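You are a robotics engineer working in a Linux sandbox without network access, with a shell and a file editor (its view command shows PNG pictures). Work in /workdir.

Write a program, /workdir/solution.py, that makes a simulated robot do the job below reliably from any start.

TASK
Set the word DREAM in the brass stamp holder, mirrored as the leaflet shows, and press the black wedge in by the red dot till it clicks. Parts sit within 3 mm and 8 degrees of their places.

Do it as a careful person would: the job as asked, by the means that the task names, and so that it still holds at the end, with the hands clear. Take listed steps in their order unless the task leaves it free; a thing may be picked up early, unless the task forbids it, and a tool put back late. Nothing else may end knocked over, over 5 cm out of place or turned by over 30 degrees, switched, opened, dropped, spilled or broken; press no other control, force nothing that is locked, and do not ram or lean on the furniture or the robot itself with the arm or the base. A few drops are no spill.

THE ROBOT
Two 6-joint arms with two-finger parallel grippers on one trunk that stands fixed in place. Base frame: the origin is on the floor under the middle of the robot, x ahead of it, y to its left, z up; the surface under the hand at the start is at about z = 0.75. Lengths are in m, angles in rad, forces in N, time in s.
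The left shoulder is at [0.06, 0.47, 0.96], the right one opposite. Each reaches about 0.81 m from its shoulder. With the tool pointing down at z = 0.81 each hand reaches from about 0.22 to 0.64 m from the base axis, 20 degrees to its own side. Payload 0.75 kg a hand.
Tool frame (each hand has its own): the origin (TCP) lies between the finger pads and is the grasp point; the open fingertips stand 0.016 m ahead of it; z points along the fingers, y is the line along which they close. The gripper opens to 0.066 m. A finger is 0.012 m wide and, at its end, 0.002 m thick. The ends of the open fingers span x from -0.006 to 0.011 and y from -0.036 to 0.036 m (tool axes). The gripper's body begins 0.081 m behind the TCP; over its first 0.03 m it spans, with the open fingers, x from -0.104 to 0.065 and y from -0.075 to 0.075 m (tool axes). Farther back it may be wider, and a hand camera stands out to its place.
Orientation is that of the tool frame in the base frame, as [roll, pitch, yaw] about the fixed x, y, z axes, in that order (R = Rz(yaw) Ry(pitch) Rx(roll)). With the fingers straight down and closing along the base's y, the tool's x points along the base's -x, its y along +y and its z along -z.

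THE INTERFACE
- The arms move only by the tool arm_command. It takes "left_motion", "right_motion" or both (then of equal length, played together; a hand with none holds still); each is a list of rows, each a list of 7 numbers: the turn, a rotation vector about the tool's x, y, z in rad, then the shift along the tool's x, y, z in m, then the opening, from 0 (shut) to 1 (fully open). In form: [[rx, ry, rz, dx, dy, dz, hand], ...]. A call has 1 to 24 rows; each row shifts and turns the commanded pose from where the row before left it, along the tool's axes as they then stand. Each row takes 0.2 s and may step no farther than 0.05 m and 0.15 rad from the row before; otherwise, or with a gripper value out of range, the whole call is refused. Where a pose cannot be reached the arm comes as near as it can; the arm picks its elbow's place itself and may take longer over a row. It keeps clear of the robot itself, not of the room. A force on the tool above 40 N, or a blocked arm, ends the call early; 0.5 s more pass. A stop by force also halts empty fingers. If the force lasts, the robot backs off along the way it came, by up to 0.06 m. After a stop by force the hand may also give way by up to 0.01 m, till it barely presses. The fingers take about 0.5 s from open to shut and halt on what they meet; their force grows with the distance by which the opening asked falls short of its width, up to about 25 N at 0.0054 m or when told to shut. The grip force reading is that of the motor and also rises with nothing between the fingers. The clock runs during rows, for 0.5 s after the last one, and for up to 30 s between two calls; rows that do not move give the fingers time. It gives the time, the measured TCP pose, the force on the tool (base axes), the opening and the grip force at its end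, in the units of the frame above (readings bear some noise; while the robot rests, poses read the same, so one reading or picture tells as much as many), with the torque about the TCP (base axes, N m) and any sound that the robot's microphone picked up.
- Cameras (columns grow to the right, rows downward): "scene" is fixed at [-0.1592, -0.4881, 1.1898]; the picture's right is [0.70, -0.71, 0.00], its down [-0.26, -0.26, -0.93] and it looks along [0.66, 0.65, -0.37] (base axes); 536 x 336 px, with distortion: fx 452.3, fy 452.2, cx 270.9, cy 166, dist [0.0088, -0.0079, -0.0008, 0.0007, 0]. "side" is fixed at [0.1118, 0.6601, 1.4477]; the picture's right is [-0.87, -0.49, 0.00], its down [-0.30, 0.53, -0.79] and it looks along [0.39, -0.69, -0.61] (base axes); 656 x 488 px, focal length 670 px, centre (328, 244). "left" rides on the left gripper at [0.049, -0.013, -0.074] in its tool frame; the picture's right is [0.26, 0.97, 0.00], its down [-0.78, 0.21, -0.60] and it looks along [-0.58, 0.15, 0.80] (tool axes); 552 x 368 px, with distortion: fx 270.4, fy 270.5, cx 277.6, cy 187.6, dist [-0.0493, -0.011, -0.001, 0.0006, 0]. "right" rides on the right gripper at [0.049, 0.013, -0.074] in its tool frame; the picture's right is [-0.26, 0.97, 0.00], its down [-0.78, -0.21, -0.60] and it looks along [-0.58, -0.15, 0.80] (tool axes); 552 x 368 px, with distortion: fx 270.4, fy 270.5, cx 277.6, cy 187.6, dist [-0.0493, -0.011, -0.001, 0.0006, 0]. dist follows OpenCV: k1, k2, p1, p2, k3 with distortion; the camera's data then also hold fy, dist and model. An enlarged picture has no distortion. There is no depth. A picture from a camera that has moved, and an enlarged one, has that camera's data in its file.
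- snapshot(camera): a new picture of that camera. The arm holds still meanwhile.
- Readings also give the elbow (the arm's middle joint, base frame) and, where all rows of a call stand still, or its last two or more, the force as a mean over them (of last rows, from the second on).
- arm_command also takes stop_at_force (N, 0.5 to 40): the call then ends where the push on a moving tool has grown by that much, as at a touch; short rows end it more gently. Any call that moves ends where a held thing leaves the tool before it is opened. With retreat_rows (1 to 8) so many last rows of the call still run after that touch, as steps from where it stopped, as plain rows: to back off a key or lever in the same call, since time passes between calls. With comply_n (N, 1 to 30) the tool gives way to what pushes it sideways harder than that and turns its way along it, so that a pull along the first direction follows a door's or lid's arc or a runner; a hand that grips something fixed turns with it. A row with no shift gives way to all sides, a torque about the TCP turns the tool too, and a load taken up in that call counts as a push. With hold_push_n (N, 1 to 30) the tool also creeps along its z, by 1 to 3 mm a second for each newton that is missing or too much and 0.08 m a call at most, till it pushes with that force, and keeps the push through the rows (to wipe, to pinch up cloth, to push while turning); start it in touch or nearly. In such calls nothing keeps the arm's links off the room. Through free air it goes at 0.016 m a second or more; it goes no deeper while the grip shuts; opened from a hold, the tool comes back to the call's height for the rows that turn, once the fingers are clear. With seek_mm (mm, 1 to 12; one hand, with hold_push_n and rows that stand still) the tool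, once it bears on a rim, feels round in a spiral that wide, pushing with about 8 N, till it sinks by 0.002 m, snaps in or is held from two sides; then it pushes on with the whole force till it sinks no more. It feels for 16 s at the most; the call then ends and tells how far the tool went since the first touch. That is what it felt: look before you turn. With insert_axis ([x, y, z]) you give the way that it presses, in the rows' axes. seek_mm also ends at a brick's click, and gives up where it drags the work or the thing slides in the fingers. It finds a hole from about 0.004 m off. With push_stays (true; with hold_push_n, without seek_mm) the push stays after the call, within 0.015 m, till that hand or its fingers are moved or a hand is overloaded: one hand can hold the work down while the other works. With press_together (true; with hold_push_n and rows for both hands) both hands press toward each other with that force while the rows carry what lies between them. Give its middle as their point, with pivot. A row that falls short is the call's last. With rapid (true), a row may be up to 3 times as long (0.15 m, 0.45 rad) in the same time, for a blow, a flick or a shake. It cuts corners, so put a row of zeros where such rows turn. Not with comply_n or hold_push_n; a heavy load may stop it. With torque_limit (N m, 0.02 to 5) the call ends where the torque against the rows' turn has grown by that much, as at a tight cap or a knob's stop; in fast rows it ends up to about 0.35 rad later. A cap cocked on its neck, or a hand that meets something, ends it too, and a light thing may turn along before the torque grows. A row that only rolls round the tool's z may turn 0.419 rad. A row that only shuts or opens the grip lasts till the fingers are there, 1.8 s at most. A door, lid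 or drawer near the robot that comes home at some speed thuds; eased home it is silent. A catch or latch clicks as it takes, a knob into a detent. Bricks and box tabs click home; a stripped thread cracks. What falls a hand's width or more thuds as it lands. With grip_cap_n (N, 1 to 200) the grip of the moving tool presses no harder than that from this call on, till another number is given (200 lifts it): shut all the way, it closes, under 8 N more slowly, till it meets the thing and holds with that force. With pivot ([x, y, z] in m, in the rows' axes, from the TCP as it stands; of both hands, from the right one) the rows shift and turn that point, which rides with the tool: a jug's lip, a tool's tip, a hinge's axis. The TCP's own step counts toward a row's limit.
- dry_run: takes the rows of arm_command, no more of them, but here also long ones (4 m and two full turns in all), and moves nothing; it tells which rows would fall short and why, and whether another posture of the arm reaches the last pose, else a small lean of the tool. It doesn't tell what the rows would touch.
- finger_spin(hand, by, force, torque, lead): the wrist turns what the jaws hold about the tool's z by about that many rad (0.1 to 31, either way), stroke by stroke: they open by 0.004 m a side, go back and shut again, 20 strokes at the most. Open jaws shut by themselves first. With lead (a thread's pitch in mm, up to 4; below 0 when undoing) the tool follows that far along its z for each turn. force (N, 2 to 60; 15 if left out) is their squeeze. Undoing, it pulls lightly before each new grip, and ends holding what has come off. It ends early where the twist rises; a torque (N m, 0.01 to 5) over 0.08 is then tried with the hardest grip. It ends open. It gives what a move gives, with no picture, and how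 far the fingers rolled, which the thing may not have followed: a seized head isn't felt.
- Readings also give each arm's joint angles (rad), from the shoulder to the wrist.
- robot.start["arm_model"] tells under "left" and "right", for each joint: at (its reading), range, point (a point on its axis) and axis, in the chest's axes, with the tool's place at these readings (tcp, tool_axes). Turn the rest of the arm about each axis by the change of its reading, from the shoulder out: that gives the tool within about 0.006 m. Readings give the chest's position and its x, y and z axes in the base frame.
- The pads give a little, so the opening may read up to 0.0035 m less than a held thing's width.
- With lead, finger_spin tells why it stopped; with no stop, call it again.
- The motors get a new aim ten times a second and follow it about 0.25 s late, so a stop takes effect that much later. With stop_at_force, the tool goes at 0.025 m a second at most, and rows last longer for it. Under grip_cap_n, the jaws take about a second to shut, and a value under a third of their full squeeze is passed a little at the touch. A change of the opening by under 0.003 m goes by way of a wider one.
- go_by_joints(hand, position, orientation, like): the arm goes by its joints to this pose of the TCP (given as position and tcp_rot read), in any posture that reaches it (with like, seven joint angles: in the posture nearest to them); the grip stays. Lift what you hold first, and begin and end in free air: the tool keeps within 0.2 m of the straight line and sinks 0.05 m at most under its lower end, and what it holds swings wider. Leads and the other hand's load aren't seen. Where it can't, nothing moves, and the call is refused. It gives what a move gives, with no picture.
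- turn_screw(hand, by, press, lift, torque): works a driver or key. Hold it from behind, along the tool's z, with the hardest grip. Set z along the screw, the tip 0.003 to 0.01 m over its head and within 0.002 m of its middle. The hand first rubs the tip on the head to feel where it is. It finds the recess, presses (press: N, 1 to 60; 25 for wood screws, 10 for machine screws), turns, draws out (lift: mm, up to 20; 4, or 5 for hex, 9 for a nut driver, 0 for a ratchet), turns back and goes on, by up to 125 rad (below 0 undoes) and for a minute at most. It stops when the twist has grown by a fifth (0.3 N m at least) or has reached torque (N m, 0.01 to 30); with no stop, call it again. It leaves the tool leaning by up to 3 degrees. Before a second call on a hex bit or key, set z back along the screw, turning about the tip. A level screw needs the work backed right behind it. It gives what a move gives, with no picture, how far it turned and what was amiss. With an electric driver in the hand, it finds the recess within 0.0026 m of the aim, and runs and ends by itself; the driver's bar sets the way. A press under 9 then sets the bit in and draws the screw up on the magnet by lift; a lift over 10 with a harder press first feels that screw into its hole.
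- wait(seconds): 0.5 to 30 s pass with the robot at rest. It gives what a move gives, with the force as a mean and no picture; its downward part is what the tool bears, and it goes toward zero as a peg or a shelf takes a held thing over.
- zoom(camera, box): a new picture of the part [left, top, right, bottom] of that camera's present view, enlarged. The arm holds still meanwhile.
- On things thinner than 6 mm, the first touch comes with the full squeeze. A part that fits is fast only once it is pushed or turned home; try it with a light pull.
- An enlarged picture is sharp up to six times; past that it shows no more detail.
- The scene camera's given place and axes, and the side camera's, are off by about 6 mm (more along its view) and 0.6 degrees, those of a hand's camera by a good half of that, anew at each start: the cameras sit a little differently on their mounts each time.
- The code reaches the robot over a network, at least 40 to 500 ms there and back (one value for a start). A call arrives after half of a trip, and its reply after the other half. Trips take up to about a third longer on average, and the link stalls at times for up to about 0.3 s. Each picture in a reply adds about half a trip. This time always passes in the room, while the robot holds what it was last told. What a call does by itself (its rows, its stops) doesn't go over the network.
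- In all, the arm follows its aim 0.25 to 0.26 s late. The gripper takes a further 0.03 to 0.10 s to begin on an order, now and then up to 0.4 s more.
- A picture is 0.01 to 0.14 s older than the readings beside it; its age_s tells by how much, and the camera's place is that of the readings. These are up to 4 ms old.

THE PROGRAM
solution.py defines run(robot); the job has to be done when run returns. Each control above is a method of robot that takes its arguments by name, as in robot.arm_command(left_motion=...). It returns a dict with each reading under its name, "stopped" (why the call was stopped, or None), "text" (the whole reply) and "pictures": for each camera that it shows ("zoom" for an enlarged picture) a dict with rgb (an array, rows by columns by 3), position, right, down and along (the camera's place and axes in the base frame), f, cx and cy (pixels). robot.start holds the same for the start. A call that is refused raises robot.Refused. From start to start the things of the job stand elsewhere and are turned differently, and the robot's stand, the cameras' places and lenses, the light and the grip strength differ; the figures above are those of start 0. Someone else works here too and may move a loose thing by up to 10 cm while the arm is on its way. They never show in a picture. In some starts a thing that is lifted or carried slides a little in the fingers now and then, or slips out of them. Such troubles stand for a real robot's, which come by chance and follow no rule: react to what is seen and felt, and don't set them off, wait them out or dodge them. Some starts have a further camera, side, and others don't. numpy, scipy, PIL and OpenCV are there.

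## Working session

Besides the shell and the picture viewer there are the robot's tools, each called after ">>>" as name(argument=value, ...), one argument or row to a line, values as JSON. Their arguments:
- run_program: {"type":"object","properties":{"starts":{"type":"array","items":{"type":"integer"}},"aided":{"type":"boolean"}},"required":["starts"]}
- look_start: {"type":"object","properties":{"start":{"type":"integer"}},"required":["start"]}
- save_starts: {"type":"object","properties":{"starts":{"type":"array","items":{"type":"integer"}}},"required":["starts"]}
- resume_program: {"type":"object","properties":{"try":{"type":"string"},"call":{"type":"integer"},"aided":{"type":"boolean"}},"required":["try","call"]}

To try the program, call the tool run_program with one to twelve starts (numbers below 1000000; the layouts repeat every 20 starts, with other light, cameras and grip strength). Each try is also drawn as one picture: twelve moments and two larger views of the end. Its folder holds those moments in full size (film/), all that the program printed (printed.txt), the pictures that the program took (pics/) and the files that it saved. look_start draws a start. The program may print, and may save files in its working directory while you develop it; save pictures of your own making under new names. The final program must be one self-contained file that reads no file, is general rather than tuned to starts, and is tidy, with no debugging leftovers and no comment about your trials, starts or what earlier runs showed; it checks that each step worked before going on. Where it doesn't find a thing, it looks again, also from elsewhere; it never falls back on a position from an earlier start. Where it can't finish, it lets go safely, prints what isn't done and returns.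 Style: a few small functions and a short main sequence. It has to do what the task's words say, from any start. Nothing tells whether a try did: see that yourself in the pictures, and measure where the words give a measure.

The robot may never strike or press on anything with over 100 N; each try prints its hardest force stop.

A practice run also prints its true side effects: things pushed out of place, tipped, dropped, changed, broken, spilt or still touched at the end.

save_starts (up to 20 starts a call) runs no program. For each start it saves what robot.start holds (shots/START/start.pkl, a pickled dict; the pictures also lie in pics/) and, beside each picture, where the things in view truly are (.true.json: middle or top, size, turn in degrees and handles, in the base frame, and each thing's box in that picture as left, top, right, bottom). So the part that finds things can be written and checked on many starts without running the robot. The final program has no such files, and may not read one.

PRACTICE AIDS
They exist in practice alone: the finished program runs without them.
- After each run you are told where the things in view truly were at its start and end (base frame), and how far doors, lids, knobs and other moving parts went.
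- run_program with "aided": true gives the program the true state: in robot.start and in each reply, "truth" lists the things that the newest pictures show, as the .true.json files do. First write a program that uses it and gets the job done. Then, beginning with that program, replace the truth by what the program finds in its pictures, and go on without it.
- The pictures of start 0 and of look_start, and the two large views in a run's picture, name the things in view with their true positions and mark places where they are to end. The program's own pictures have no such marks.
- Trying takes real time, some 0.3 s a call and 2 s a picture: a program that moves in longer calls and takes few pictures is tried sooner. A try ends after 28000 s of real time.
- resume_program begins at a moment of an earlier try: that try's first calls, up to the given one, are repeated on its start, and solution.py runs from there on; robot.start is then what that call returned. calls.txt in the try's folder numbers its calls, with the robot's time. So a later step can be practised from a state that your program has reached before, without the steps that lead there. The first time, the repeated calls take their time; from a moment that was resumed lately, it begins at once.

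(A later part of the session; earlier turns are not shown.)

View /workdir/runs/013_start13/film.png

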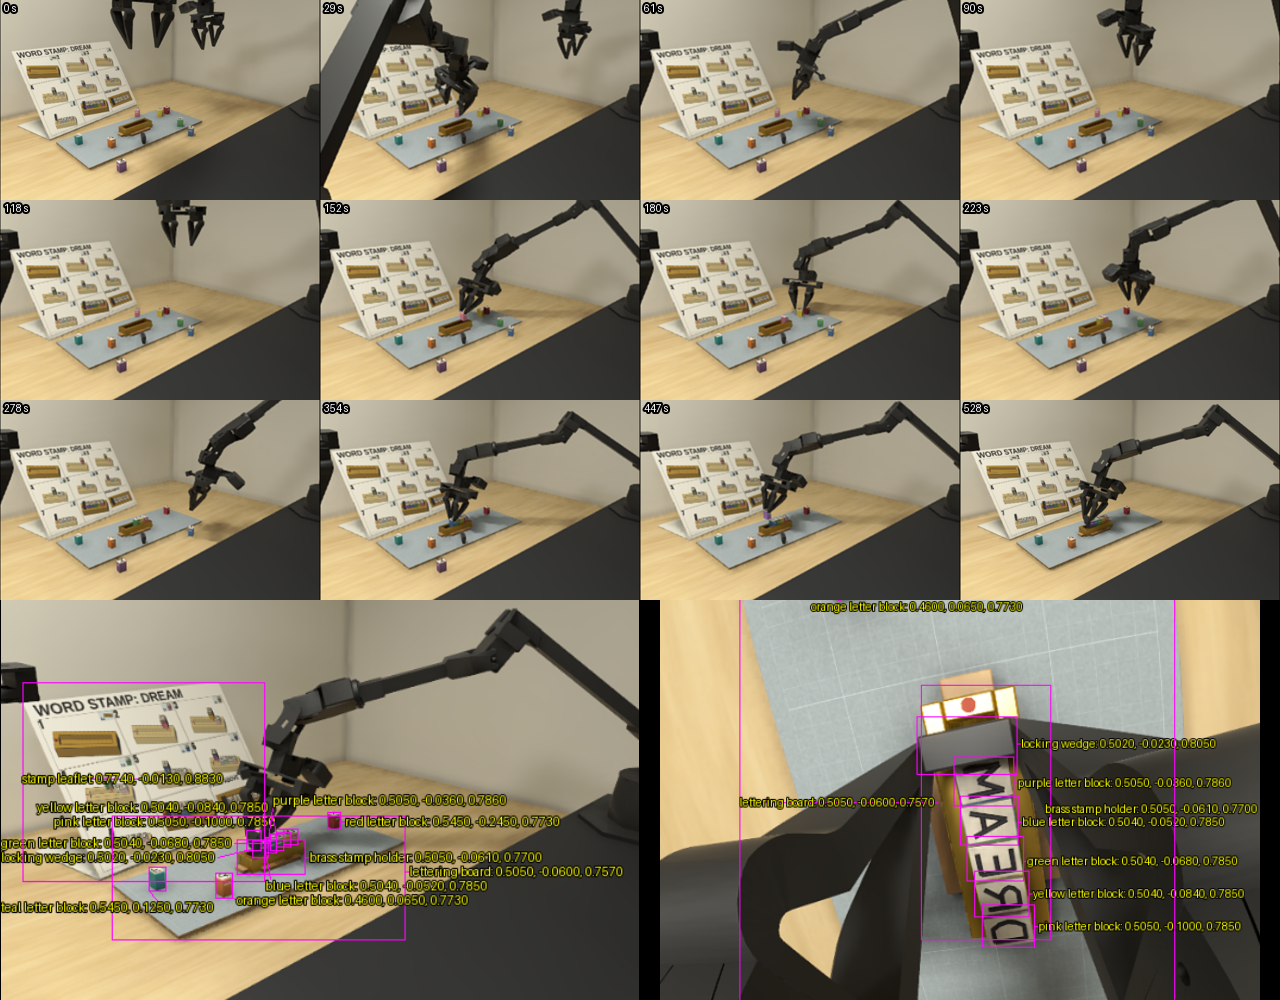

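```bash
cd /workdir && wc -l src/*.py dev/*.py && cat src/a_base.py src/b_vision.py
```

```text
   160 src/a_base.py
   155 src/b_vision.py
   179 src/c_arm.py
   101 src/d_scene.py
   157 src/e_survey.py
    97 src/f_plan.py
   190 src/g_steps.py
    13 dev/an1.py
     6 dev/ed.py
    20 dev/exp10.py
    20 dev/exp2.py
    42 dev/exp3.py
    31 dev/exp4.py
    52 dev/exp5.py
    16 dev/exp6.py
    25 dev/exp7.py
    12 dev/exp8.py
    12 dev/exp9.py
    33 dev/expc.py
    67 dev/hooks.py
    79 dev/kin.py
     1 dev/main.py
    15 dev/mont.py
     9 dev/off.py
    22 dev/spotlib.py
    10 dev/t1.py
    32 dev/t10.py
    38 dev/t11.py
     8 dev/t12.py
    11 dev/t13.py
    10 dev/t14.py
     8 dev/t15.py
     6 dev/t16.py
     8 dev/t17.py
     5 dev/t18.py
    19 dev/t19.py
    22 dev/t2.py
     7 dev/t20.py
    19 dev/t21.py
    18 dev/t22.py
    21 dev/t23.py
     7 dev/t24.py
    37 dev/t25.py
    21 dev/t26.py
    23 dev/t27.py
    30 dev/t28.py
    12 dev/t29.py
    18 dev/t3.py
    11 dev/t30.py
    33 dev/t31.py
    13 dev/t32.py
    16 dev/t4.py
    10 dev/t5.py
    11 dev/t6.py
     6 dev/t7.py
    18 dev/t8.py
    27 dev/t9.py
    13 dev/truth.py
   161 dev/vis0.py
  2223 total
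"""Sets the word DREAM in the brass stamp holder and locks it with the wedge.

Things are found by fitting their edges in the hand cameras' pictures. The same fits tell how far
the arms truly are from their readings. Poses are 4 x 4 matrices in the base frame.
"""
from collections import namedtuple
from functools import cache
from itertools import product

import cv2
import numpy as np
from numpy.linalg import inv, norm
from scipy.spatial.transform import Rotation

MM, DEG = 1e-3, np.pi / 180
X, Y, Z = np.eye(3)


class Failed(Exception):
    """A step did not work."""


# ---------------------------------------------------------------- poses

def rot(vector):
    return cv2.Rodrigues(np.array(vector, float))[0]


def pose(R=np.eye(3), p=(0, 0, 0)):
    T = np.eye(4)
    T[:3, :3], T[:3, 3] = R, p
    return T


def apply(T, points):
    return points @ T[:3, :3].T + T[:3, 3]


def twist(A, B):
    """The shift and the turn, in A's axes, that take pose A to pose B."""
    D = inv(A) @ B
    return np.r_[D[:3, 3], Rotation.from_matrix(D[:3, :3]).as_rotvec()]


def moved(T, step):
    return T @ pose(rot(step[3:]), step[:3])


def raised(T, height):
    return pose(p=height * Z) @ T


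def leaning(heading, lean):
    """Fingers down, the camera's side toward the heading, the wrist leaning away from it."""
    return rot(heading * Z) @ rot(np.pi * X) @ rot(lean * Y)


# ---------------------------------------------------------------- shapes
# A shape is a set of six-sided solids, given in mm. An edge shows between solids of different
# tone and between the faces of one solid; tone 0 is black and shows only its outline.

Shape = namedtuple("Shape", "solids tones")
CUBE = np.array(list(product((-1., 1.), repeat=3)))
EDGES = np.array([(a, b) for a in range(8) for b in range(a) if a ^ b in (1, 2, 4)])
FACES = np.array([(0, 1, 3, 2), (4, 6, 7, 5), (0, 4, 5, 1), (2, 3, 7, 6), (0, 2, 6, 4), (1, 5, 7, 3)])


def taper(low, high):
    """The solid between two level rectangles, each given as (x0, x1, y0, y1, z)."""
    return MM * np.array([(r[i], r[2 + j], r[4]) for i, j, r in product((0, 1), (0, 1), (low, high))])


def box(x, y, z0, z1, at=(0, 0), yaw=0):
    solid = taper(*[(-x / 2, x / 2, -y / 2, y / 2, z) for z in (z0, z1)])
    return solid @ rot(yaw * Z).T + MM * np.r_[at, 0]


def planes(solids):
    """The outward normals of the solids' faces and their distances from the origin."""
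    corners = solids[:, FACES]
    middles = corners.mean(2)
    normals = np.cross(corners[:, :, 2] - corners[:, :, 0], corners[:, :, 3] - corners[:, :, 1])
    normals *= np.sign(np.sum(normals * (middles - solids.mean(1)[:, None]), -1))[..., None]
    normals /= norm(normals, axis=-1, keepdims=True)
    return normals, np.sum(normals * middles, -1)


def clearance(these, those):
    """The distance from these solids to each of those, or somewhat less."""
    def apart(a, b):
        normals, distances = planes(a)
        heights = (normals @ b.reshape(-1, 3).T).reshape(len(a), 6, len(b), 8)
        return (heights.min(3) - distances[..., None]).max(1)
    return np.maximum(apart(these, those), apart(those, these).T).min(0)


def block_shape(*strokes):
    solids = [box(15.4, 19.3, -14.6, 12.5), box(15, 19, 12.5, 14), box(10, .2, 5.5, 6.7, (0, -9.9))]
    for line in map(np.array, strokes):
        for a, b in zip(line, line[1:]):
            solids.append(box(norm(b - a), 1.8, 14, 14.6, (a + b) / 2, np.arctan2(*(b - a)[::-1])))
    return Shape(np.array(solids), np.r_[1, 2, 3, np.zeros(len(solids) - 3)])


def holder_shape():
    """The origin is the middle of the rim; the red dot is at -x. Wooden stops stand around it."""
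    solids = [box(111.3, 38.1, -24, -12)]
    for side in (-1, 1):
        solids += [box(111.3, 8.2, -12, 0, (0, side * 14.95)), box(7.7, 21.7, -12, 0, (side * 51.8, 0)),
                   box(80, 10, -24, -18.2, (0, side * 25)), box(10, 23.8, -24, -18.2, (side * 61.6, 0))]
    return Shape(np.array(solids), np.arange(1., 10))


def finger_shape(gap, cuts=(-70, -34, 16)):
    """Both fingers in the tool frame, for a gap in m, in slices between the cuts."""
    g = gap / MM / 2
    sections = np.array([(-34, 24, g + 6, g + 27, -70), (-18.5, 18, g + 4.3, g + 22, -34), (-2.5, 7.5, g, g + 1.6, 16)])
    sections = np.transpose([np.interp(cuts, sections[:, 4], column) for column in sections.T])
    finger = np.array([taper(low, high) for low, high in zip(sections, sections[1:])])
    return Shape(np.concatenate([finger, finger * (1, -1, 1)]), np.zeros(2 * len(finger)))


@cache
def hand_solids(gap):
    return np.concatenate([finger_shape(gap, (-70, -52, -34, -20, -8, 2, 10, 16)).solids, GRIPPER_BODY])


STEM = [(4.8, 6.5), (4.8, -6.5)]
SHAPES = {
    "D": block_shape(STEM + [(-2.2, -6.5), (-4.2, -3.4), (-4.9, 0), (-4.2, 3.4), (-2.2, 6.5), (4.8, 6.5)]),
    "R": block_shape(STEM, [(4.8, 6.5), (-1.4, 6.5), (-3.5, 4.7), (-4.2, 3.1), (-3.5, 1.5), (-1.4, -.2), (4.8, -.2)],
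                     [(.3, -.2), (-4.7, -6.6)]),
    "E": block_shape([(-4.5, 6.5)] + STEM + [(-4.5, -6.5)], [(4.8, 0), (-2.5, 0)]),
    "A": block_shape([(-4.8, -6.5), (0, 6.5), (4.8, -6.5)], [(-3.2, -2.2), (3.2, -2.2)]),
    "M": block_shape([(-4.8, -6.5), (-4.8, 6.6), (0, -1.7), (4.8, 6.6), (4.8, -6.5)]),
    "P": block_shape(STEM, [(4.8, 6.5), (-2, 6.5), (-4.1, 4.7), (-4.8, 2.8), (-4.1, .9), (-2, -1), (4.8, -1)]),
    "F": block_shape([(-4.5, 6.5)] + STEM, [(4.8, .3), (-2.5, .3)]),
    "K": block_shape(STEM, [(4.8, -.9), (-4.4, 6.6)], [(1.1, 2), (-4.8, -6.5)]),
    "wedge": Shape(np.array([box(10.8, 27.7, .3, 13.4), box(10.7, 20, -6.6, .3),
                             taper((-4.4, 4.4, -9.9, 9.9, -13.5), (-5.35, 5.35, -10, 10, -6.6))]), np.ones(3)),
    "holder": holder_shape(),
}
PARTS = [name for name in SHAPES if name != "holder"]
SIZES = {name: MM * np.array((11, 28, 27) if name == "wedge" else (16, 20, 30)) for name in PARTS}
PLAIN_BLOCK = Shape(np.array([box(15.4, 19.3, -14.3, 14.3)]), np.ones(1))

# Plain solids that stand for things when it comes to bumping into them or hiding others.
OUTLINES = {name: SHAPES[name].solids[:2] for name in PARTS}
OUTLINES["holder"] = np.array([box(112, 39, -24, 0), box(134, 60, -24, -18)])
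OUTLINES["leaflet"] = np.array([taper((-210, 210, -96, 96, 0), (-210, 210, 41, 47, 265))])
ROBOT_STAND = taper((-300, 185, -900, 900, 700), (-300, 185, -900, 900, 835))
GRIPPER_BODY = np.array([box(70, 150, -111, -81), box(90, 90, -230, -111),
                         taper((25, 66, -26, 26, -95), (38, 59, -26, 26, -64)),
                         taper((-125, -30, -30, 30, -150), (-104, -30, -30, 30, -91))])

# The leaflet's steps: each part and the place of its middle along the holder.
STEPS = {"D": 38.4 * MM, "R": 22 * MM, "E": 5.6 * MM, "A": -10.8 * MM, "M": -27.2 * MM, "wedge": -41.2 * MM}
TABLE, BOARD, RIM = .75, .758, .782
SLOT_DEPTH = 12 * MM


# ---------------------------------------------------------------- edge fitting

class View:
    """An enlarged picture, which has no distortion, and the pose of its camera."""

    def __init__(self, picture, T):
        self.T, self.f = T, picture["f"]
        self.centre = np.array([picture["cx"], picture["cy"]]) - .5
        self.rgb = picture["rgb"]
        self.image = cv2.GaussianBlur(self.rgb.astype(np.float32), (0, 0), .8)
        self.edge_maps = None

    def pixels(self, points):
        local = apply(inv(self.T), points)
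        return self.f * local[..., :2] / np.maximum(local[..., 2:], 1e-3) + self.centre

    def rays(self, uv):
        return np.concatenate([(uv - self.centre) / self.f, np.ones_like(uv[..., :1])], -1) @ self.T[:3, :3].T

    def inside(self, uv, margin=3):
        return ((uv > margin) & (uv < np.array(self.rgb.shape[1::-1]) - 1 - margin)).all(-1)

    def covered(self, solids):
        """Which pixels show one of the solids or lie close to one."""
        mask = np.zeros(self.rgb.shape[:2], np.uint8)
        for solid in solids:
            cv2.fillConvexPoly(mask, cv2.convexHull(self.pixels(solid).clip(-9999, 9999).astype(np.int32)), 1)
        return cv2.dilate(mask, None, iterations=6) > 0

    def colours(self, uv):
        uv = uv.astype(np.float32)
        return cv2.remap(self.image, uv[..., 0], uv[..., 1], cv2.INTER_LINEAR, borderMode=cv2.BORDER_REPLICATE)

    def normals(self, points, directions):
        uv = self.pixels(points)
        along = self.pixels(points + 1e-4 * directions) - uv
        return uv, along[:, ::-1] * (-1, 1) / norm(along, axis=1)[:, None]


def cast(view, uv, solids):
    """For each pixel the depth, the solid (-1 for none) and the face that it shows."""
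    normals, distances = planes(solids)
    slope = normals @ view.rays(uv).T
    depth = (distances - normals @ view.T[:3, 3])[..., None] / np.where(slope == 0, 1e-30, slope)
    entry = np.where(slope < 0, depth, -np.inf)
    near, far = entry.max(1), np.where(slope >= 0, depth, np.inf).min(1)
    near = np.where((0 < near) & (near < far), near, np.inf)
    first, each = near.argmin(0), np.arange(len(uv))
    return near[first, each], np.where(near[first, each] < np.inf, first, -1), entry[first, :, each].argmax(1)


def visible_edges(view, shape, T, hiders, spacing):
    """Points on the edges in sight, their directions, and the side on which each is black (or 0)."""
    ends = apply(T, shape.solids)[:, EDGES].reshape(-1, 2, 3)
    counts = np.minimum(norm(np.diff(view.pixels(ends), axis=1)[:, 0], axis=1) // spacing, 60).astype(int)
    start, end = np.repeat(ends, counts, 0).transpose(1, 0, 2)
    directions = (end - start) / norm(end - start, axis=1)[:, None]
    points = start + (end - start) * np.concatenate([np.arange(1, n + 1) / (n + 1) for n in counts])[:, None]
    uv, across = view.normals(points, directions)
    solids = np.concatenate([apply(T, shape.solids), np.reshape(hiders, (-1, 8, 3))])
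    tones = np.r_[shape.tones, np.full(len(solids) - len(shape.tones) + 1, np.nan)]
    unhidden = cast(view, uv, solids)[0] > (points - view.T[:3, 3]) @ view.T[:3, 2] - .3 * MM
    (_, a, face_a), (_, b, face_b) = (cast(view, uv + side * across, solids) for side in (-.7, .7))
    shows = (tones[a] != tones[b]) | ((face_a != face_b) & (tones[a] > 0))
    black = np.where(tones[a] == 0, 1, np.where(tones[b] == 0, -1, 0))
    keep = unhidden & shows & view.inside(uv)
    return points[keep], directions[keep], black[keep]


def edge_maps(view):
    """Edge strength at half size for 16 directions: of edges that get brighter that way, and of any."""
    if view.edge_maps is None:
        root = cv2.GaussianBlur(np.sqrt(cv2.pyrDown(view.image) + 10), (0, 0), .5)
        gx, gy = cv2.Sobel(root, -1, 1, 0) / 8, cv2.Sobel(root, -1, 0, 1) / 8
        maps = []
        for angle in np.arange(16) * np.pi / 8:
            c, s = float(np.cos(angle)), float(np.sin(angle))
            across, along = c * gx + s * gy, c * gy - s * gx
            power = np.maximum((across ** 2 - along ** 2).sum(-1), 0)
            maps.append(power / (power + .15) * (across.sum(-1) >= 0))
        maps += [maps[k] + maps[(k + 8) % 16] for k in range(16)]
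        view.edge_maps = np.array([cv2.GaussianBlur(m, (0, 0), 1) for m in maps])
    return view.edge_maps


def slide(view, shape, T, hiders, reach):
    """Shifts the pose across the picture, by up to reach, to where it lies on most edges."""
    points, directions, black = visible_edges(view, shape, T, hiders, 5)
    uv, across = view.normals(points, directions)
    bins = np.round(np.arctan2(across[:, 1], across[:, 0]) * 8 / np.pi).astype(int)
    bins = (bins + 8 * (black < 0)) % 16 + 16 * (black == 0)
    pixel = 2 * (T[:3, 3] - view.T[:3, 3]) @ view.T[:3, 2] / view.f
    r = int(reach / pixel) + 1
    maps = np.pad(edge_maps(view), ((0, 0), (r, r), (r, r)))
    score = np.zeros((2 * r + 1, 2 * r + 1), np.float32)
    for (x, y), k in zip(np.round(uv / 2).astype(int), bins):
        score += maps[k, y:y + 2 * r + 1, x:x + 2 * r + 1]
    y, x = np.unravel_index(score.argmax(), score.shape)
    return score.max() - .2 * len(uv), pose(p=view.T[:3, :3] @ (x - r, y - r, 0) * pixel) @ T


def edge_peaks(view, uv, across, black, radius):
    """The five strongest edges within radius across each point: their offsets and weights."""
    offsets = np.arange(-radius - 1, radius + 1.1, .5)
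    line = uv[:, None] + offsets[:, None] * across[:, None]
    profile = sum(view.colours(line + k * across[:, None, ::-1] * (1, -1)) for k in (-1.5, 0, 1.5)) / 3
    step = (profile[:, 4:] - profile[:, :-4]) / np.sqrt(profile[:, 2:-2].mean(-1, keepdims=True) + 10)
    strength = np.where(black[:, None] * step.sum(-1) < 0, 0, norm(step, axis=-1))
    a, b, c = strength[:, :-2], strength[:, 1:-1], strength[:, 2:]
    height = np.where((b >= a) & (b > c), b, 0)
    place = offsets[3:-3] + .25 * np.clip((a - c) / np.minimum(a - 2 * b + c, -1e-6), -1, 1)
    best = np.argsort(-height, 1)[:, :5]
    height = np.take_along_axis(height, best, 1)
    weight = height ** 2 / (height ** 2 + 1.5) * np.sqrt(height / (height[:, :1] + 1e-9))
    return np.take_along_axis(place, best, 1), weight


Fit = namedtuple("Fit", "score quality T")


def refine(view, shape, T, hiders, expected, spread):
    """Pulls the pose onto the picture's edges, from many nearby starts at first.

    spread tells, as a twist, how far the pose is thought to lie from the expected one.
    """
    stiffness, random = 1 / np.square(spread), np.random.default_rng(0)
    for radius, starts in (14, 80), (7, 20), (4, 1), (3, 1):
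        points, directions, black = visible_edges(view, shape, T, hiders, 4 if starts == 1 else 7)
        if len(points) < 20:
            return Fit(0, 0, T)
        uv, across = view.normals(points, directions)
        places, weights = edge_peaks(view, uv, across, black, radius)
        nudged = [apply(moved(T, 1e-6 * unit) @ inv(T), points) for unit in np.eye(6)]
        J = np.sum((view.pixels(np.array(nudged)) - uv) * across, -1).T / 1e-6
        scatter = inv(J.T @ J / len(J) / (radius / 6) ** 2 + np.diag(stiffness))
        steps, off = random.multivariate_normal(np.zeros(6), scatter, starts), twist(expected, T)
        steps[0] = 0
        for width in np.geomspace(max(radius / 6, 1.2), 1, 8):
            miss = places - (steps @ J.T)[..., None]
            near = weights * np.exp(-.5 * (miss / width) ** 2)
            gain = .2 / width ** 2 / (near.sum(-1) + .3)
            H = (J.T * (gain * near.sum(-1))[:, None]) @ J + np.diag(stiffness)
            pull = (gain * (near * miss).sum(-1)) @ J - stiffness * (steps + off)
            steps = steps + 1.3 * np.linalg.solve(H, pull[..., None])[..., 0]
        best = np.argmax(near.max(-1).sum(1) - (steps + off) ** 2 @ stiffness)
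        T, matched = moved(T, steps[best]), near[best].max(-1)
    return Fit(np.sum(matched - .35), matched.mean(), T)


def fit_shape(view, shape, guesses, hiders, reach, spread):
    """The best fit that starts from one of the guessed poses."""
    slid = sorted((slide(view, shape, T, hiders, reach) for T in guesses), key=lambda s: -s[0])
    return max((refine(view, shape, T, hiders, T, spread) for _, T in slid[:6]), key=lambda fit: fit.score)
```

```bash
cd /workdir && cat src/c_arm.py src/d_scene.py
```

```text
# ---------------------------------------------------------------- arms

UPPER_ARM, FOREARM, HAND = .30594, .3, .19974
ELBOW_KINK = np.arctan(.2)
WRIST_REACH = .598
TOOL_AXES = np.array([[0, 0, 1.], [0, 1, 0], [-1, 0, 0]])
FRICTION = np.array([5, 16, 5, 2.5, 3, 3.5]) * 1e-3    # how far each joint trails its aim, in rad
STIFFNESS = np.array([43, 265, 227, 10.4, 37, 10.4])    # of each joint, in N m per rad
FULL_GAP = .066
TIP = MM * np.array([2.5, 0, 16])


class Arm:
    """One arm. Poses are true ones: its joints stand off their readings by self.offsets."""

    def __init__(self, robot, side):
        self.robot, self.side = robot, side
        self.shoulder = np.array([.06, .47 if side == "left" else -.47, .96])
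        self.parking = pose(leaning(np.pi, 0), (.3, .85 * self.shoulder[1], 1))
        self.offsets, self.sag, self.way = np.zeros(6), np.array([0, -.024, -.014, 0, -.002, 0]), np.zeros(6)
        self.aim, self.gap, self.load = None, FULL_GAP, None    # load: a part's name and its pose in the hand
        self.clicked = False
        self.take_readings(robot.start)
        self.lens = picture = robot.start["pictures"][side]
        axes = Rotation.from_matrix(np.c_[picture["right"], picture["down"], picture["along"]]).as_matrix()
        self.mount = inv(self.tool()) @ pose(axes, picture["position"])

    def forward(self, q):
        R = rot(q[0] * Z) @ rot((q[1] + ELBOW_KINK - np.pi / 2) * Y)
        elbow = self.shoulder + UPPER_ARM * R[:, 0]
        R = R @ rot((q[2] - ELBOW_KINK) * Y)
        wrist = elbow + FOREARM * R[:, 0]
        R = R @ rot(q[3] * X) @ rot(q[4] * Y) @ rot(q[5] * X)
        return pose(R @ TOOL_AXES, wrist + HAND * R[:, 0])

    def wrist(self, T):
        return T[:3, 3] - HAND * T[:3, 2] - self.shoulder

    def inverse(self, T):
        """The joint angles for a pose; out of reach, those of the stretched arm."""
        w = self.wrist(T)
        heading = np.arctan2(w[1], w[0])
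        bend = np.arccos(np.clip((w @ w - UPPER_ARM ** 2 - FOREARM ** 2) / (2 * UPPER_ARM * FOREARM), -1, .998))
        rise = np.arctan2(w[2], norm(w[:2])) + np.arctan2(FOREARM * np.sin(bend), UPPER_ARM + FOREARM * np.cos(bend))
        M = (rot(heading * Z) @ rot((bend - rise) * Y)).T @ T[:3, :3] @ TOOL_AXES.T
        return np.array([heading, np.pi / 2 - ELBOW_KINK - rise, bend + ELBOW_KINK, np.arctan2(M[1, 0], -M[2, 0]),
                         np.arccos(np.clip(M[0, 0], -1, 1)), np.arctan2(M[0, 1], M[0, 2])])

    def strain(self, T):
        """How near a pose is to the arm's limits: 0 if well within them, infinite if beyond."""
        reach = norm(self.wrist(T))
        if not .25 < reach < WRIST_REACH:
            return np.inf
        _, _, _, roll, pitch, spin = abs(self.inverse(T))
        near = np.array([(reach - .56) / .04, (roll - 1.5) / .5, (.6 - pitch) / .35, (pitch - 1.75) / .3, (spin - 2.5) / .35])
        return np.sum(near.clip(0) ** 2) if near.max() < 1 else np.inf

    def tool(self):
        return self.forward(self.q + self.offsets)

    def camera(self):
        return self.tool() @ self.mount

    def take_readings(self, reply):
        R = Rotation.from_euler("xyz", reply[self.side + "_tcp_rot"]).as_matrix()
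        self.q = self.inverse(pose(R, reply[self.side + "_position"]))
        self.width = reply[self.side + "_finger_gap"]
        self.reply = reply
        self.clicked |= "click" in reply["text"]

    def jump(self, T):
        """Goes to a pose in free air by the robot's own path, after which its aim is known."""
        self.aim = self.inverse(T) - self.offsets + self.sag
        T = self.forward(self.aim)
        signs = (-1, 1, 1, -1, 1, -1) if self.side == "left" else 1
        self.take_readings(self.robot.go_by_joints(
            hand=self.side, position=T[:3, 3].tolist(), like=np.insert(self.aim * signs, 2, 0).tolist(),
            orientation=Rotation.from_matrix(T[:3, :3]).as_euler("xyz").tolist()))

    def play(self, aims):
        """Sends the motors through these aims, in rows of lawful length, and lets them settle."""
        rows = []
        for aim in aims:
            for count in range(1, 99):
                poses = [self.forward(q) for q in np.linspace(self.aim, aim, count + 1)]
                steps = np.array([twist(a, b) for a, b in zip(poses, poses[1:])])
                if norm(steps[:, :3], axis=1).max() < .04 and norm(steps[:, 3:], axis=1).max() < .14:
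                    break
            rows += [[*step[3:], *step[:3], self.gap / FULL_GAP] for step in steps.tolist()]
            self.aim = aim
        rows.append([0.] * 6 + [self.gap / FULL_GAP])
        for first in range(0, len(rows), 24):
            self.take_readings(self.robot.arm_command(**{self.side + "_motion": rows[first:first + 24]}))
            if self.reply["stopped"]:
                self.aim = None
                raise Failed(f"the {self.side} arm was stopped: {self.reply['stopped']}")

    def follow(self, path):
        """Follows true joint angles, aiming ahead of sag and friction."""
        aims, last = [], self.q
        for q in np.array(path) - self.offsets:
            self.way = np.where(abs(q - last) > 1e-3, np.sign(q - last), self.way)
            aims.append(q + self.sag + FRICTION * self.way)
            last = q
        self.play(aims)
        self.sag += .5 * (q - self.q)

    def move(self, *poses):
        """Moves in straight lines through the poses, to within a few mm."""
        path, start = [], self.tool()
        for T in poses:
            whole = twist(start, T)
            count = int(max(norm(whole[:3]) / .012, norm(whole[3:]) / .1)) + 1
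            path += [self.inverse(moved(start, whole * (k + 1) / count)) for k in range(count)]
            start = T
        self.follow(path)

    def jacobian(self, point):
        """How a point of the tool shifts and the tool turns, in the tool's axes, with each joint."""
        q = self.q + self.offsets
        at = lambda q: self.forward(q) @ pose(p=point)
        return np.array([twist(at(q), at(q + 1e-5 * unit)) for unit in np.eye(6)]).T / 1e-5

    def nudge(self, T, point=TIP):
        """A small move that brings a point of the tool to where pose T has it, sparing the big joints."""
        weights = np.r_[1, 1, 1, .04, .04, .04]
        J = self.jacobian(point) * weights[:, None]
        miss = twist(self.tool() @ pose(p=point), T @ pose(p=point)) * weights
        step = np.linalg.solve(J.T @ J + np.diag(np.r_[.1, .04, .08, .004, .004, .004] ** 2), J.T @ miss)
        way = np.where(abs(step) > .15 * FRICTION, np.sign(step), self.way)
        start, self.way = self.aim + FRICTION * (way - self.way), way
        self.play(np.linspace(start, start + step, int(norm(miss) / (3 * MM)) + 2)[1:])

    def settle(self, T, point=TIP, within=.8 * MM, tries=4):
        """Corrects until the readings show a point of the tool where pose T has it."""
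        for _ in range(tries):
            if norm(apply(self.tool(), point) - apply(T, point)) > within:
                self.nudge(T, point)

    def push(self, force, point, start):
        """Aims so far beyond an earlier aim that a point of the tool pushes with this force."""
        torques = self.jacobian(point)[:3].T @ (force @ self.tool()[:3, :3])
        self.play([start + torques / STIFFNESS] * 2)

    def relax(self):
        self.way = np.zeros(6)
        self.play([self.q + self.sag])

    def grip(self, gap):
        self.gap = gap
        self.play([self.aim] * 3)

    def fingers(self):
        return apply(self.tool(), finger_shape(self.width).solids)

    def zoom(self, point, half):
        """A picture that shows about half a height above and below a point, and more to its sides."""
        lens, local = self.lens, apply(inv(self.camera()), point)
        size = np.array(lens["rgb"].shape[1::-1])
        middle = lens["f"] * local[:2] / local[2] + (lens["cx"], lens["cy"])
        reach = size / 2 * np.clip(2 * lens["f"] * half / local[2] / size[1], 1 / 6, 1)
        middle = np.clip(middle, reach, size - reach)
        reply = self.robot.zoom(camera=self.side, box=np.r_[middle - reach, middle + reach].tolist())
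        return View(reply["pictures"]["zoom"], self.camera())

    def wide_view(self):
        return self.zoom(apply(self.camera(), Z), 1)

    def find_fingers(self):
        """Corrects the camera's place on the hand by where it sees the open fingertips."""
        tool, tips = self.tool(), finger_shape(FULL_GAP)
        view = self.zoom(apply(tool, TIP), 36 * MM)
        guesses = [pose(p=depth * MM * view.T[:3, 2]) @ tool for depth in (-9, -3, 3, 9)]
        fit = fit_shape(view, tips, guesses, [], 12 * MM, np.r_[[4 * MM] * 3, [.3 * DEG] * 3])
        if fit.quality < .4:
            raise Failed(f"the {self.side} camera does not see its fingers")
        self.mount = inv(fit.T) @ view.T



# ---------------------------------------------------------------- what is where

LOOSE, TIGHT = np.repeat([6 * MM, 2.5 * DEG], 3), np.repeat([3 * MM, 1 * DEG], 3)
FAIR_FIT = .45


def stance(T):
    """The axis of a thing, as (index, sign), that points most nearly up."""
    axis = np.argmax(abs(T[2, :3]))
    return axis, np.sign(T[2, axis])


class Bench:
    """The arms, the poses of the things, and a Kalman filter for the arms' offsets and the holder."""

    def __init__(self, robot):
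        self.arms = self.right, self.left = Arm(robot, "right"), Arm(robot, "left")
        self.poses, self.done, self.leaflet_score = {}, [], 0
        self.state = np.zeros(15)    # offsets of the right and the left arm; the holder's x, y and yaw
        self.doubt = np.diag(np.r_[np.tile([1, 1.5, 2, 3, 3, 3], 2) * DEG, .1, .1, .3] ** 2)

    def floor(self, point):
        x, y, _ = apply(inv(self.poses["holder"]), point)
        return BOARD if abs(x) < .23 and abs(y) < .1 else TABLE

    def resting(self, name, T):
        """The nearest pose in which a part rests flat on the board or the table."""
        axis, sign = stance(T)
        level = rot(np.cross(sign * T[:3, axis], Z)) @ T[:3, :3]
        return pose(level, (*T[:2, 3], self.floor(T[:3, 3]) + SIZES[name][axis] / 2))

    def solids(self, *but):
        things = [apply(T, OUTLINES[name]) for name, T in self.poses.items() if name not in but]
        return np.concatenate([[ROBOT_STAND], *things])

    def obstacles(self, *but):
        """All that a hand can bump into. The board and the table may be nearly touched."""
        floors = [box(4000, 4000, 0, TABLE / MM - 3)]
        if "holder" in self.poses:
            floors.append(apply(self.poses["holder"], box(460, 200, -50, -27)))
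        return np.concatenate([floors, self.solids(*but)])

    def hiders(self, arm, name, point):
        """The fingers and the other things that stand near a point."""
        near = [solid for solid in self.solids(name) if norm(solid.mean(0) - point) < .09]
        return [*arm.fingers(), *near]

    def look(self, arm, name, reach, spread, T=None):
        """Fits a thing in a new picture of the place where it is thought to be."""
        T = self.poses[name] if T is None else T
        view = arm.zoom(T[:3, 3], reach + (.05 if name == "holder" else .025))
        return fit_shape(view, SHAPES[name], [T], self.hiders(arm, name, T[:3, 3]), reach, spread)

    def learn(self, arm, name, T):
        """Corrects the arm's offsets by how far a thing seen at T is from resting flat, and notes its pose."""
        seen, own = inv(arm.tool()) @ T, slice(0, 6) if arm is self.right else slice(6, 12)
        holder = lambda x: pose(rot(x[14] * Z), (x[12], x[13], RIM))

        def miss(x):
            T = arm.forward(arm.q + x[own]) @ seen
            return twist(holder(x) if name == "holder" else self.resting(name, T), T)

        far = norm(seen[:3, 3])
        noise = np.diag(np.repeat([1.5 * MM + .012 * far, .7 * DEG + (name != "holder") * 6 * DEG * far], 3) ** 2)
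        self.doubt[own, own] += np.eye(6) * (.1 * DEG) ** 2
        x = self.state
        for _ in range(3):
            J = np.array([miss(x + 1e-5 * unit) - miss(x) for unit in np.eye(15)]).T / 1e-5
            surprise, weight = miss(x) + J @ (self.state - x), inv(J @ self.doubt @ J.T + noise)
            gain = self.doubt @ J.T @ weight
            x = self.state - gain @ surprise
        if surprise @ weight @ surprise < 25:
            shift = holder(x) @ inv(holder(self.state))
            self.poses = {**{thing: shift @ T for thing, T in self.poses.items()}, "holder": holder(x)}
            self.state, self.doubt = x, self.doubt - gain @ J @ self.doubt
            self.right.offsets, self.left.offsets = x[:6], x[6:12]
        if name != "holder":
            self.poses[name] = self.resting(name, arm.tool() @ seen)
        return arm.tool() @ seen

    def travel(self, arm, goal):
        """Takes the hand to these joint angles, arching over whatever is in the way."""
        start, obstacles = arm.q + arm.offsets, self.obstacles()
        body = np.concatenate([hand_solids(arm.gap if arm.load is None else arm.width),
                               apply(arm.load[1], OUTLINES[arm.load[0]]) if arm.load else np.empty((0, 8, 3))])
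        room = lambda q: clearance(apply(arm.forward(q), body), obstacles).min()
        along = np.linspace(0, 1, int(np.max(abs(goal - start) * (30, 30, 20, 8, 8, 7.5))) + 4)[1:, None]
        needed = np.minimum(30 * MM, np.minimum(room(start) + .1 * along, room(goal) + .1 * (1 - along)) - 3 * MM)
        for arch in 0, .06, .12, .2, .3, .45, .6:
            path = start + along * (goal - start) + np.sin(np.pi * along) ** .5 * (0, -arch, arch / 2, 0, 0, 0)
            if all(room(q) > least for q, least in zip(path, needed)):
                return arm.follow(path)
        raise Failed(f"no free way for the {arm.side} arm")

    def take_turn(self, arm):
        """Parks the other arm out of the way."""
        other = self.left if arm is self.right else self.right
        if norm(other.tool()[:3, 3] - other.parking[:3, 3]) > .06:
            self.travel(other, other.inverse(other.parking))
```

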